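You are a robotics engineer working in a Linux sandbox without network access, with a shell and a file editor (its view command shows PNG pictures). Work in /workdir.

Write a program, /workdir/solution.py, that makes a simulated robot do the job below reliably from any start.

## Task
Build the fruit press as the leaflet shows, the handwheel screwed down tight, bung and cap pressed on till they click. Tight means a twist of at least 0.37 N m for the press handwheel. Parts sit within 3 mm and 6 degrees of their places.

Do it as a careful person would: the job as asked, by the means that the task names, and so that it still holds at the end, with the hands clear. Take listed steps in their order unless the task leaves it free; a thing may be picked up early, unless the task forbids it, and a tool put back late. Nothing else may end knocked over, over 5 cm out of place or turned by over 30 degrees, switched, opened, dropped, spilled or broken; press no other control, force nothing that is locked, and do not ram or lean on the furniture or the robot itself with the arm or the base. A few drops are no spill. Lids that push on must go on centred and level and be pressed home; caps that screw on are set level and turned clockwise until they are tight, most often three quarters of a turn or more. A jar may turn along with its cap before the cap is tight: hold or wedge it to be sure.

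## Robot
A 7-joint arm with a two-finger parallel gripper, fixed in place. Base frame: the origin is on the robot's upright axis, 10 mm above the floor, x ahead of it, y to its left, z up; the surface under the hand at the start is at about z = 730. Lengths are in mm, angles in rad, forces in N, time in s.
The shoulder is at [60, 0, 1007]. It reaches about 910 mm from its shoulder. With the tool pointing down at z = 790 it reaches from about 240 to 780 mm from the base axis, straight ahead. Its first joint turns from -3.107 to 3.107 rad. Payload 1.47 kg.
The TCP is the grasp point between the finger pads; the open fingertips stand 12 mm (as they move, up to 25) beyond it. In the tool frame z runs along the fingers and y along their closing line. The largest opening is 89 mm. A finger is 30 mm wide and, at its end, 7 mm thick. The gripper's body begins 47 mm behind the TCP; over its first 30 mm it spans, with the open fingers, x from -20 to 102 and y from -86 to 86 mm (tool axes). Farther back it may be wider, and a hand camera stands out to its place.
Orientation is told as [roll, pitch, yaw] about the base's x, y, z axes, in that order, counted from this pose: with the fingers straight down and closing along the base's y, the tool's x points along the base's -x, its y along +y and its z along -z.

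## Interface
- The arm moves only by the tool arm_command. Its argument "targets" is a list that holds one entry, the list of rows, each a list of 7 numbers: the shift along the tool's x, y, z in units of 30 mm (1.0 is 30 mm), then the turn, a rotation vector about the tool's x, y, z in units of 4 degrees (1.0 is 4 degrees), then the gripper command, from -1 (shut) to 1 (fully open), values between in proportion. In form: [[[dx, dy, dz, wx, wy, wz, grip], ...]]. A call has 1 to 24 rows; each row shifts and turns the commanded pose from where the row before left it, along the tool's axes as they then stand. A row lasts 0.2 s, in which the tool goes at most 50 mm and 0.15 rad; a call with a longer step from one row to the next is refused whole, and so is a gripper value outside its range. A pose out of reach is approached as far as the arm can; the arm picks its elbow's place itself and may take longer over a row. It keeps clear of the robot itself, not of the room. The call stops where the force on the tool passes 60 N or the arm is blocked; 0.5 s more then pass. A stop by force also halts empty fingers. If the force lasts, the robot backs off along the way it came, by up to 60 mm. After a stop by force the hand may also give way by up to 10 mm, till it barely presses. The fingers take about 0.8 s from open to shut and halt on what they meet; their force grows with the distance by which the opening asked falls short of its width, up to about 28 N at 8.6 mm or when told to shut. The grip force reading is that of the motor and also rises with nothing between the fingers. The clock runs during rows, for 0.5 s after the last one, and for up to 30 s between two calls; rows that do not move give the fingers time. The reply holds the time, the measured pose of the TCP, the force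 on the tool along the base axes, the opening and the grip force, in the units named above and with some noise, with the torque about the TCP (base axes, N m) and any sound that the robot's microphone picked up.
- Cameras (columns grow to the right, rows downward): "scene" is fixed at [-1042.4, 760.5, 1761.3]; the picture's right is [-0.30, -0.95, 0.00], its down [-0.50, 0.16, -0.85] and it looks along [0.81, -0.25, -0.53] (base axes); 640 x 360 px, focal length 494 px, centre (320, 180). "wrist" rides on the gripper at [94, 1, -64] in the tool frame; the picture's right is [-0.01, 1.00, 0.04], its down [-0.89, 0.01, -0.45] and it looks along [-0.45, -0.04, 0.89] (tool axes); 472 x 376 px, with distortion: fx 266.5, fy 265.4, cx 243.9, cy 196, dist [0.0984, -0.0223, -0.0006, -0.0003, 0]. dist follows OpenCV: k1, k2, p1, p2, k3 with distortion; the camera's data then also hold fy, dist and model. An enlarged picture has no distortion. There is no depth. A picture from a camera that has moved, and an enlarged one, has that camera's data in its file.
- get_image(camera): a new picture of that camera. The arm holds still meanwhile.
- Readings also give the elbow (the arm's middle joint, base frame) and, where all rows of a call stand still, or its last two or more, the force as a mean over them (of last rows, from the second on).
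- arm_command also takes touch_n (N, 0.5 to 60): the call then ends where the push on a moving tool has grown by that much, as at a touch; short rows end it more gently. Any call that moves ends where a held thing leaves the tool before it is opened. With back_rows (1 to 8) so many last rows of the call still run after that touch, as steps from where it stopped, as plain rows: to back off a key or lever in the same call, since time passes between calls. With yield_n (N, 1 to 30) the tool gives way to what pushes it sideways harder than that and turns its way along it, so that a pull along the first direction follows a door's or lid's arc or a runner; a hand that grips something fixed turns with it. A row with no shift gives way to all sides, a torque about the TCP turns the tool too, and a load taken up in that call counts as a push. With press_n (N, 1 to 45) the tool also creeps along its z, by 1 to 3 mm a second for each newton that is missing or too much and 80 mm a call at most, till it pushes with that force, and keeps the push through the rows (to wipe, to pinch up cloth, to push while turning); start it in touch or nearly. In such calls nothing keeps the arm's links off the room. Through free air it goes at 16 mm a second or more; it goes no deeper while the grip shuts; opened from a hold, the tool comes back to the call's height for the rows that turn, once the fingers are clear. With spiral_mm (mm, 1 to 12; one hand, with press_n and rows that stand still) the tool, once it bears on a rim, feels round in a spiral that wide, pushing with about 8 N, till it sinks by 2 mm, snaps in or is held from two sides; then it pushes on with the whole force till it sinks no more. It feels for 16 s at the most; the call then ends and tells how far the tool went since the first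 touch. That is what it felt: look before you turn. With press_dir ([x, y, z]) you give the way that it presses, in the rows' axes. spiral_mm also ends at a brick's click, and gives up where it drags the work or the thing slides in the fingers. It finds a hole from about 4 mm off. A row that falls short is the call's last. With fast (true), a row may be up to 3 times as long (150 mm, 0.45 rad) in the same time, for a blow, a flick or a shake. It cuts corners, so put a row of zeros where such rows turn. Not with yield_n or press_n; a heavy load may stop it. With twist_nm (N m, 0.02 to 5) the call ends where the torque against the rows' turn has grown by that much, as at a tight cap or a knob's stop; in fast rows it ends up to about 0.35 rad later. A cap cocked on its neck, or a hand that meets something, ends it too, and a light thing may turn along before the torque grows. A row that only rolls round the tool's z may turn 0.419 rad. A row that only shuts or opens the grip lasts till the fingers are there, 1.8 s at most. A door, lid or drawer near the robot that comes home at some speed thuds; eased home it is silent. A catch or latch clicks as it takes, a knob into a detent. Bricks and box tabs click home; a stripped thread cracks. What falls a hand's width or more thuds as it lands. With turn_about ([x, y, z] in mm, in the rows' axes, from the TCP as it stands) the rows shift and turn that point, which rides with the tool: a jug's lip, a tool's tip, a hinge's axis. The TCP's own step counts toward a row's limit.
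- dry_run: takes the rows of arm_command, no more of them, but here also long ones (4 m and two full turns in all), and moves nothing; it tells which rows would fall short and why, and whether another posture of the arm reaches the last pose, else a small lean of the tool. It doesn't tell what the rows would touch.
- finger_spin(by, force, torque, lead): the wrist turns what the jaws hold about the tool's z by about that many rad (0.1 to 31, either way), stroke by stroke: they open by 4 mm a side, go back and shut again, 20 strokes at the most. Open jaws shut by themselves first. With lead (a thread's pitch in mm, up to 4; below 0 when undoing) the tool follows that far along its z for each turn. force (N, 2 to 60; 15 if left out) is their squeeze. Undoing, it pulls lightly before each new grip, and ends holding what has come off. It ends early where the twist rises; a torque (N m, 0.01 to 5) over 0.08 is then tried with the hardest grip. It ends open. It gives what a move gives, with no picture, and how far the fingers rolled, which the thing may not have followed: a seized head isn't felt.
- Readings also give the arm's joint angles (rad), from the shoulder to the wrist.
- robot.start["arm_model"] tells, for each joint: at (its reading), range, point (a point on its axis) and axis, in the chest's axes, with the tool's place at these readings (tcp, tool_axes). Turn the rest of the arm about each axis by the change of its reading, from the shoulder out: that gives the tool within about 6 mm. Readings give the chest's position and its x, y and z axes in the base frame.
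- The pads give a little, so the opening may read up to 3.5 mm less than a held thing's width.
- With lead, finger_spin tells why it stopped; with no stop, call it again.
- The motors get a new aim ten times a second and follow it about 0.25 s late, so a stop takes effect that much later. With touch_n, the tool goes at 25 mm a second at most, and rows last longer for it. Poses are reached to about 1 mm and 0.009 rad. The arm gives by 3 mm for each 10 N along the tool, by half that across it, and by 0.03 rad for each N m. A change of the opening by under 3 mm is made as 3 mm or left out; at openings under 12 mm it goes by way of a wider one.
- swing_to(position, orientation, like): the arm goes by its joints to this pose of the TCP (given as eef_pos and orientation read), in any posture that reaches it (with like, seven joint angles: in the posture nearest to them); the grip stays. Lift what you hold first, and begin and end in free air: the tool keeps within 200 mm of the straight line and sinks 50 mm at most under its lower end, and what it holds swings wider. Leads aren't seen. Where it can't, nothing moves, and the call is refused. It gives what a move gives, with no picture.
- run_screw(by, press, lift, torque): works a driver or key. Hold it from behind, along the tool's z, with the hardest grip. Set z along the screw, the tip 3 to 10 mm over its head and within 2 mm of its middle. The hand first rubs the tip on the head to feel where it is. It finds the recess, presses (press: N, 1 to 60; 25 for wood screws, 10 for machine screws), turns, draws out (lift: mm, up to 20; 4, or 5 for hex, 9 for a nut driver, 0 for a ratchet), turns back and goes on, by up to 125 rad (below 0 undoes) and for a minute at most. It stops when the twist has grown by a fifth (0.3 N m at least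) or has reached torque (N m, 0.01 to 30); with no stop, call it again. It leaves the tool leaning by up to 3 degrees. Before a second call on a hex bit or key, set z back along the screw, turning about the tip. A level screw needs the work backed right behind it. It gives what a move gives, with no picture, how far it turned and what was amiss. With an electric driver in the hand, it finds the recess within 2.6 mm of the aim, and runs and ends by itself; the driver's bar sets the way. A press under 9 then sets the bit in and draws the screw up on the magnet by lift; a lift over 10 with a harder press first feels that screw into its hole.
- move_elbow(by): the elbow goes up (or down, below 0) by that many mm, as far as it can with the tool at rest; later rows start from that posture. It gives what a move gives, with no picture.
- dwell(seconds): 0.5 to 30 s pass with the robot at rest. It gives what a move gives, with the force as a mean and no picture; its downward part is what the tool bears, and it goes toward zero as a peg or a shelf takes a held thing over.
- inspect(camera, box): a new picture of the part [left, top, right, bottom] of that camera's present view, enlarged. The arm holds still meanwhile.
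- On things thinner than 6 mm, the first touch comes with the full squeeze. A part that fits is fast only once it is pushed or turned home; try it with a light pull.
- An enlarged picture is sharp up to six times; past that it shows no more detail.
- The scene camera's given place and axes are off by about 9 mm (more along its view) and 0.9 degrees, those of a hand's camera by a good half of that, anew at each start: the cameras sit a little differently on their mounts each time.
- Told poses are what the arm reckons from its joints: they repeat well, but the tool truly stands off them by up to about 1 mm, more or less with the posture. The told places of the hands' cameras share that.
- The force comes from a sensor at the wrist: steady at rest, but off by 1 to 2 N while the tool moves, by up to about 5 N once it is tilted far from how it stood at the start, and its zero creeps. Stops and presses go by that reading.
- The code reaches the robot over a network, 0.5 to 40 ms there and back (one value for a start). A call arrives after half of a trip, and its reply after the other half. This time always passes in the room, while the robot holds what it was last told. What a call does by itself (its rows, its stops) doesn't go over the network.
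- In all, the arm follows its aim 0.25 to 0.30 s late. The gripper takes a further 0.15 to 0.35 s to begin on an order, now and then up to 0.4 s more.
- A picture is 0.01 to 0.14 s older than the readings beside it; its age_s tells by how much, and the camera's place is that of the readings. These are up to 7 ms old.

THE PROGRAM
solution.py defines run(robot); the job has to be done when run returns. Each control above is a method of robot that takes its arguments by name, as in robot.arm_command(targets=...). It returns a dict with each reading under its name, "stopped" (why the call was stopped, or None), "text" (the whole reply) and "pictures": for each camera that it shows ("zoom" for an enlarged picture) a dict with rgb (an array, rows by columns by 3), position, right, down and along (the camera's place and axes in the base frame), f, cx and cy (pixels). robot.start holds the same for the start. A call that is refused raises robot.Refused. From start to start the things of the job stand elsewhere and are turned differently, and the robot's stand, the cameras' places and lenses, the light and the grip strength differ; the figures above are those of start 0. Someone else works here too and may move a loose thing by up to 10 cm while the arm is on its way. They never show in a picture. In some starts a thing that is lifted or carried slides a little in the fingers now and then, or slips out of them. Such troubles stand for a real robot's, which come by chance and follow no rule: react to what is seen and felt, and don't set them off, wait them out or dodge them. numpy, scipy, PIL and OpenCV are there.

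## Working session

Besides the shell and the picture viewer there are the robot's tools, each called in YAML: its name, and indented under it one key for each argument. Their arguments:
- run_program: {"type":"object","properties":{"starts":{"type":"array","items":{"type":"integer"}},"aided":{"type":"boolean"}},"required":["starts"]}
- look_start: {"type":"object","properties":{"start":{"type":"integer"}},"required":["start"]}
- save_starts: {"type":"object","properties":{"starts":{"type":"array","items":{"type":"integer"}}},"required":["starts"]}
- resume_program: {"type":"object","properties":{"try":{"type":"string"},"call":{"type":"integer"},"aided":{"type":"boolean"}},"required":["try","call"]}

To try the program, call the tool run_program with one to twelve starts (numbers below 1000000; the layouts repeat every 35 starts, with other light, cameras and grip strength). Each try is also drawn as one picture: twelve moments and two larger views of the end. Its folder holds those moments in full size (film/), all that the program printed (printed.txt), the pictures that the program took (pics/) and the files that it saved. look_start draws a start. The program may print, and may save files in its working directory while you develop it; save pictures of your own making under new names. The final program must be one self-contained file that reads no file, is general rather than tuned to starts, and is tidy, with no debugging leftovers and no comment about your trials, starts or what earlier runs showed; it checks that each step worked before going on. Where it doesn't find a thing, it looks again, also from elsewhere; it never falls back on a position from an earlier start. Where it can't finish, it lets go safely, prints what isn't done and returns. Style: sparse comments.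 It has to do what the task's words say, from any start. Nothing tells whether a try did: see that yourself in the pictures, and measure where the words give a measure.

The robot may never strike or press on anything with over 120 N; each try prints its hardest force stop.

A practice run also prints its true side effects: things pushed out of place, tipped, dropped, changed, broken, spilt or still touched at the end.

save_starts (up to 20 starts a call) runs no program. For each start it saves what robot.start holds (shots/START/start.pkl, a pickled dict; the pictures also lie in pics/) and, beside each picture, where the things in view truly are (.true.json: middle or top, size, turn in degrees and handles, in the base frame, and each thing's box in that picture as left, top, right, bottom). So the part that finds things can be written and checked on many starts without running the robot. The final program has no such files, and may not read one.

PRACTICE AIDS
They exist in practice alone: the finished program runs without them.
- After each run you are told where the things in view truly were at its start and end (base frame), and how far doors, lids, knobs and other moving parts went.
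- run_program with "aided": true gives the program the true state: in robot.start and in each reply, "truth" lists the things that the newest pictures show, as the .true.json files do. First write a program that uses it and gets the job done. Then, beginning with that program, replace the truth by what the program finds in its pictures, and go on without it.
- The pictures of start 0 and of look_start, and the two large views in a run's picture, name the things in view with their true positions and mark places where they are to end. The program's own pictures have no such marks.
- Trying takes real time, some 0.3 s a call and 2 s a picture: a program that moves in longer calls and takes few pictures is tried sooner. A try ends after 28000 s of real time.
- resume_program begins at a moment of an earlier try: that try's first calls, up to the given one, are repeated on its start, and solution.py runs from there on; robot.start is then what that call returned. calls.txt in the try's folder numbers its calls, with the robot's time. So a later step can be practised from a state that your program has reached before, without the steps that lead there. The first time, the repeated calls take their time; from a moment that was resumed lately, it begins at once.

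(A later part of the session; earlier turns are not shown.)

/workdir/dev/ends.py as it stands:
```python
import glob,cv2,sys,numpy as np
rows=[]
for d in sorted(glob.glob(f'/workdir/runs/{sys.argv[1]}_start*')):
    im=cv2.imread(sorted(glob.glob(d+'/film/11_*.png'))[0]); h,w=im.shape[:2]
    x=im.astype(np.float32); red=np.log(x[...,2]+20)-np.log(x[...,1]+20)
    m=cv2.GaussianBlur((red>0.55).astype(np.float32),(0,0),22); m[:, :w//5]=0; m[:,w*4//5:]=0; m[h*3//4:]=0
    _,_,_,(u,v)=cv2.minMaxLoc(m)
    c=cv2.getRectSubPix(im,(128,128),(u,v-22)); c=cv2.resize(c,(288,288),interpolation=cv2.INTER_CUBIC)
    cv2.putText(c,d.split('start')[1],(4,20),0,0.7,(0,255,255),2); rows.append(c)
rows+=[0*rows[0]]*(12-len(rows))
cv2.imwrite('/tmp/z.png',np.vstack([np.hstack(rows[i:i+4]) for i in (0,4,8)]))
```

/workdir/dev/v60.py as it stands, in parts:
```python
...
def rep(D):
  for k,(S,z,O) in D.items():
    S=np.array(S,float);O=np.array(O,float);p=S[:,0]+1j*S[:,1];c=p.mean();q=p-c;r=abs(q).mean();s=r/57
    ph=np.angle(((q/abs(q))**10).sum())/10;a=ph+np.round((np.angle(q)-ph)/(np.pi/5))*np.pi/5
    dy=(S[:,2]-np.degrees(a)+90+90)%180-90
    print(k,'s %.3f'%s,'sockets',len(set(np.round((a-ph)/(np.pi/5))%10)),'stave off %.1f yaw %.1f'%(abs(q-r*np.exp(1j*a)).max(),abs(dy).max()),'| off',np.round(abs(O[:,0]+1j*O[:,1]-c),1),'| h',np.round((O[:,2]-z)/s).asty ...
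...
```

```bash
cd /workdir; cat > dev/v65.py <<'E'
from v60 import rep
rep({
83:([(512,204,-114),(566,236,172),(613,194,-77),(588,136,31),(525,143,137),(534,229,-151),(596,222,138),(610,161,-113),(556,129,174),(508,172,-77)],814,[(560,182,849),(562,183,815),(562,183,852),(561,184,871),(561,183,884),(561,183,896)]),
85:([(616,-147,154),(645,-204,80),(599,-249,-172),(542,-220,116),(552,-156,-135),(639,-171,117),(629,-234,-135),(567,-244,155),(537,-187,81),(583,-141,-170)],819,[(591,-195,855),(591,-195,820),(590,-196,859),(591,-195,878),(592,-195,891),(591,-195,903)]),
86:([(521,21,-161),(585,1,127),(586,-65,-125),(523,-87,162),(483,-34,92),(556,22,163),(596,-32,90),(558,-87,-161),(494,-67,127),(493,-1,-126)],814,[(539,-33,851),(539,-32,815),(539,-32,855),(539,-33,875),(540,-33,889),(539,-33,902)]),
88:([(482,206,-143),(513,217,-178),(566,181,-71),(547,119,-142),(484,118,145),(545,208,145),(566,148,-107),(515,108,-180),(463,145,-71),(462,178,-108)],812,[(515,162,848),(515,163,813),(514,162,851),(515,162,870),(515,163,884),(515,163,896)]),
89:([(419,365,-128),(484,385,-19),(523,329,-91),(482,275,-166),(417,297,-54),(448,386,-163),(512,363,-56),(511,295,-128),(446,275,160),(407,331,-92)],818,[(465,330,856),(465,331,819),(465,331,859),(466,330,880),(465,331,894),(465,330,907)]),
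90:([(345,449,-40),(329,512,-112),(383,545,177),(432,504,-76),(408,445,-147),(327,478,-76),(351,537,-148),(413,532,-42),(429,470,-113),(375,437,176)],823,[(380,490,859),(379,491,824),(379,491,862),(380,490,881),(380,492,894),(379,491,907)]),
91:([(476,184,-114),(530,217,174),(577,175,-77),(551,117,-149),(489,124,136),(497,210,-149),(560,204,139),(574,142,67),(519,111,173),(472,153,100)],813,[(525,164,848),(525,164,814),(525,163,852),(524,165,870),(525,164,883),(524,164,896)]),
92:([(530,161,-104),(581,205,-176),(636,170,112),(621,106,-141),(589,92,-177),(548,192,-140),(614,196,149),(640,135,-102),(554,100,149),(532,127,113)],822,[(584,148,859),(585,148,823),(585,148,862),(585,147,882),(585,149,896),(585,148,909)]),
93:([(367,394,-49),(361,455,-122),(386,477,-157),(447,463,-49),(452,401,-123),(354,423,-85),(419,480,167),(459,433,94),(427,380,-158),(395,378,166)],806,[(407,430,841),(406,429,807),(406,429,844),(406,429,863),(406,429,876),(406,428,888)]),
94:([(376,-471,130),(383,-538,60),(320,-566,168),(275,-515,95),(310,-456,-156),(390,-504,95),(356,-563,23),(289,-548,131),(282,-479,60),(345,-452,167)],828,[(332,-509,866),(333,-510,829),(332,-509,870),(332,-510,890),(332,-509,905),(332,-509,918)]),
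95:([(348,412,-137),(413,420,151),(440,362,80),(393,317,-175),(336,349,-65),(332,382,-101),(380,427,-174),(435,395,-66),(424,332,-137),(360,324,151)],825,[(386,371,861),(387,372,826),(386,373,865),(387,372,884),(386,372,897),(386,372,910)]),
116:([(409,-312,107),(388,-371,35),(326,-370,143),(308,-310,71),(327,-284,-145),(409,-344,71),(357,-381,179),(307,-343,106),(359,-274,179),(389,-285,143)],822,[(358,-328,857),(359,-328,823),(359,-328,861),(358,-328,879),(357,-327,892),(358,-327,904)]),
})
E
cd dev; python3 v65.py; python3 ends.py 065; cd ..; cmp solution.py runs/065_start116/solution.py && echo same; grep -c "#dbg\|pickle\|truth" solution.py; grep -n "#" solution.py | cut -c1-130; grep -iv "s arm_command$\|s dry_run$\|s inspect$\|s swing_to$\|s get_image$" runs/065_start89/calls.txt | head -3
```

```text
83 s 0.940 sockets 10 stave off 0.9 yaw 2.2 | off [1.  1.3 1.3 1.4 0.4 0.4] | h [37  1 40 61 75 87]
85 s 0.957 sockets 10 stave off 1.0 yaw 2.2 | off [0.3 0.3 1.1 0.3 1.1 0.3] | h [38  1 42 62 75 88]
86 s 0.996 sockets 10 stave off 0.6 yaw 1.1 | off [0.5 1.  1.  0.5 0.5 0.5] | h [37  1 41 61 75 88]
88 s 0.954 sockets 10 stave off 0.9 yaw 1.4 | off [1.1 0.7 0.9 1.1 0.7 0.7] | h [38  1 41 61 75 88]
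89 s 1.017 sockets 10 stave off 0.5 yaw 2.9 | off [0.1 0.9 0.9 1.1 0.9 0.1] | h [37  1 40 61 75 88]
90 s 0.948 sockets 10 stave off 1.1 yaw 1.9 | off [1.2 0.2 0.2 1.2 1.4 0.2] | h [38  1 41 61 75 89]
91 s 0.939 sockets 10 stave off 1.3 yaw 2.3 | off [0.6 0.6 0.9 1.4 0.6 0.6] | h [37  1 42 61 75 88]
92 s 0.991 sockets 10 stave off 0.9 yaw 1.7 | off [0.6 0.6 0.6 1.5 0.8 0.6] | h [37  1 40 61 75 88]
93 s 0.925 sockets 10 stave off 1.0 yaw 2.0 | off [1.6 0.9 0.9 0.9 0.9 0.8] | h [38  1 41 62 76 89]
94 s 1.021 sockets 10 stave off 0.8 yaw 1.5 | off [0.6 0.9 0.6 1.  0.6 0.6] | h [37  1 41 61 75 88]
95 s 0.965 sockets 10 stave off 0.9 yaw 2.2 | off [1.  0.9 1.  0.9 0.1 0.1] | h [37  1 41 61 75 88]
116 s 0.934 sockets 10 stave off 0.9 yaw 1.1 | off [0.6 1.3 1.3 0.6 1.  0.4] | h [37  1 42 61 75 88]
same
0
550:# Shapes at the kit's nominal size; the true size is measured on the base.
932:# The colour by which a part stands out from the table, how wide that patch is at most, and how much it counts.
1284:# For upright parts: the width between the pads, the height of the fingertips, and the hand's leans in degrees.
1689:TIGHT, WIND_UP = 0.37, 8.5  # N m, and N m per rad once the handwheel bears
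1691:SLIDE = 10.0  # the most that a part may have slid in the fingers
```

View /tmp/z.png

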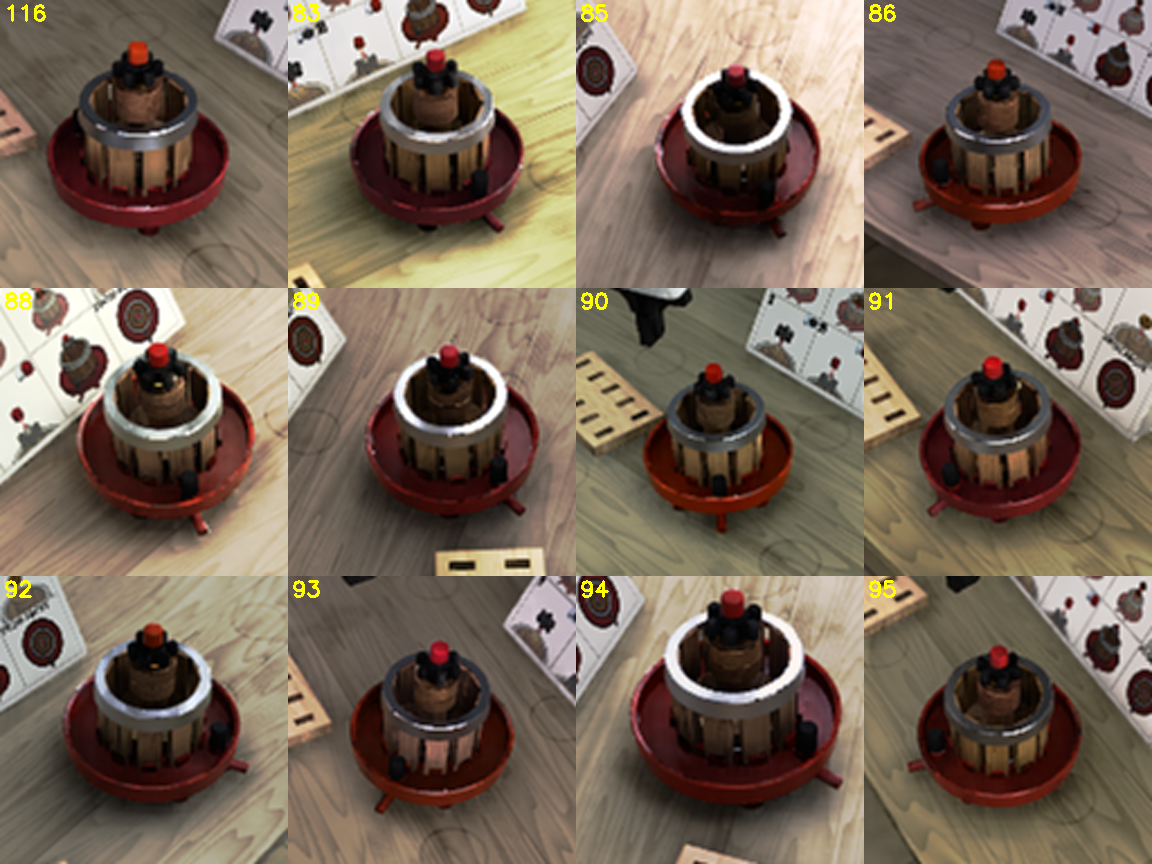

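```bash
cd /workdir; cmp solution.py runs/065_start83/solution.py && python3 -m py_compile solution.py && echo "delivered file = tested file"; cat runs/065_start*/printed.txt | sort | uniq -c
```

```text
delivered file = tested file
     12 The press is built.
      1 block: the block does not show where it was
      1 bung: the bung does not show where it was
      1 drain grid: it slipped out of the fingers
      1 pressing plate: the pressing plate does not show where it was
      3 stave: it slipped out of the fingers
      1 thrust ring: it slipped out of the fingers
```

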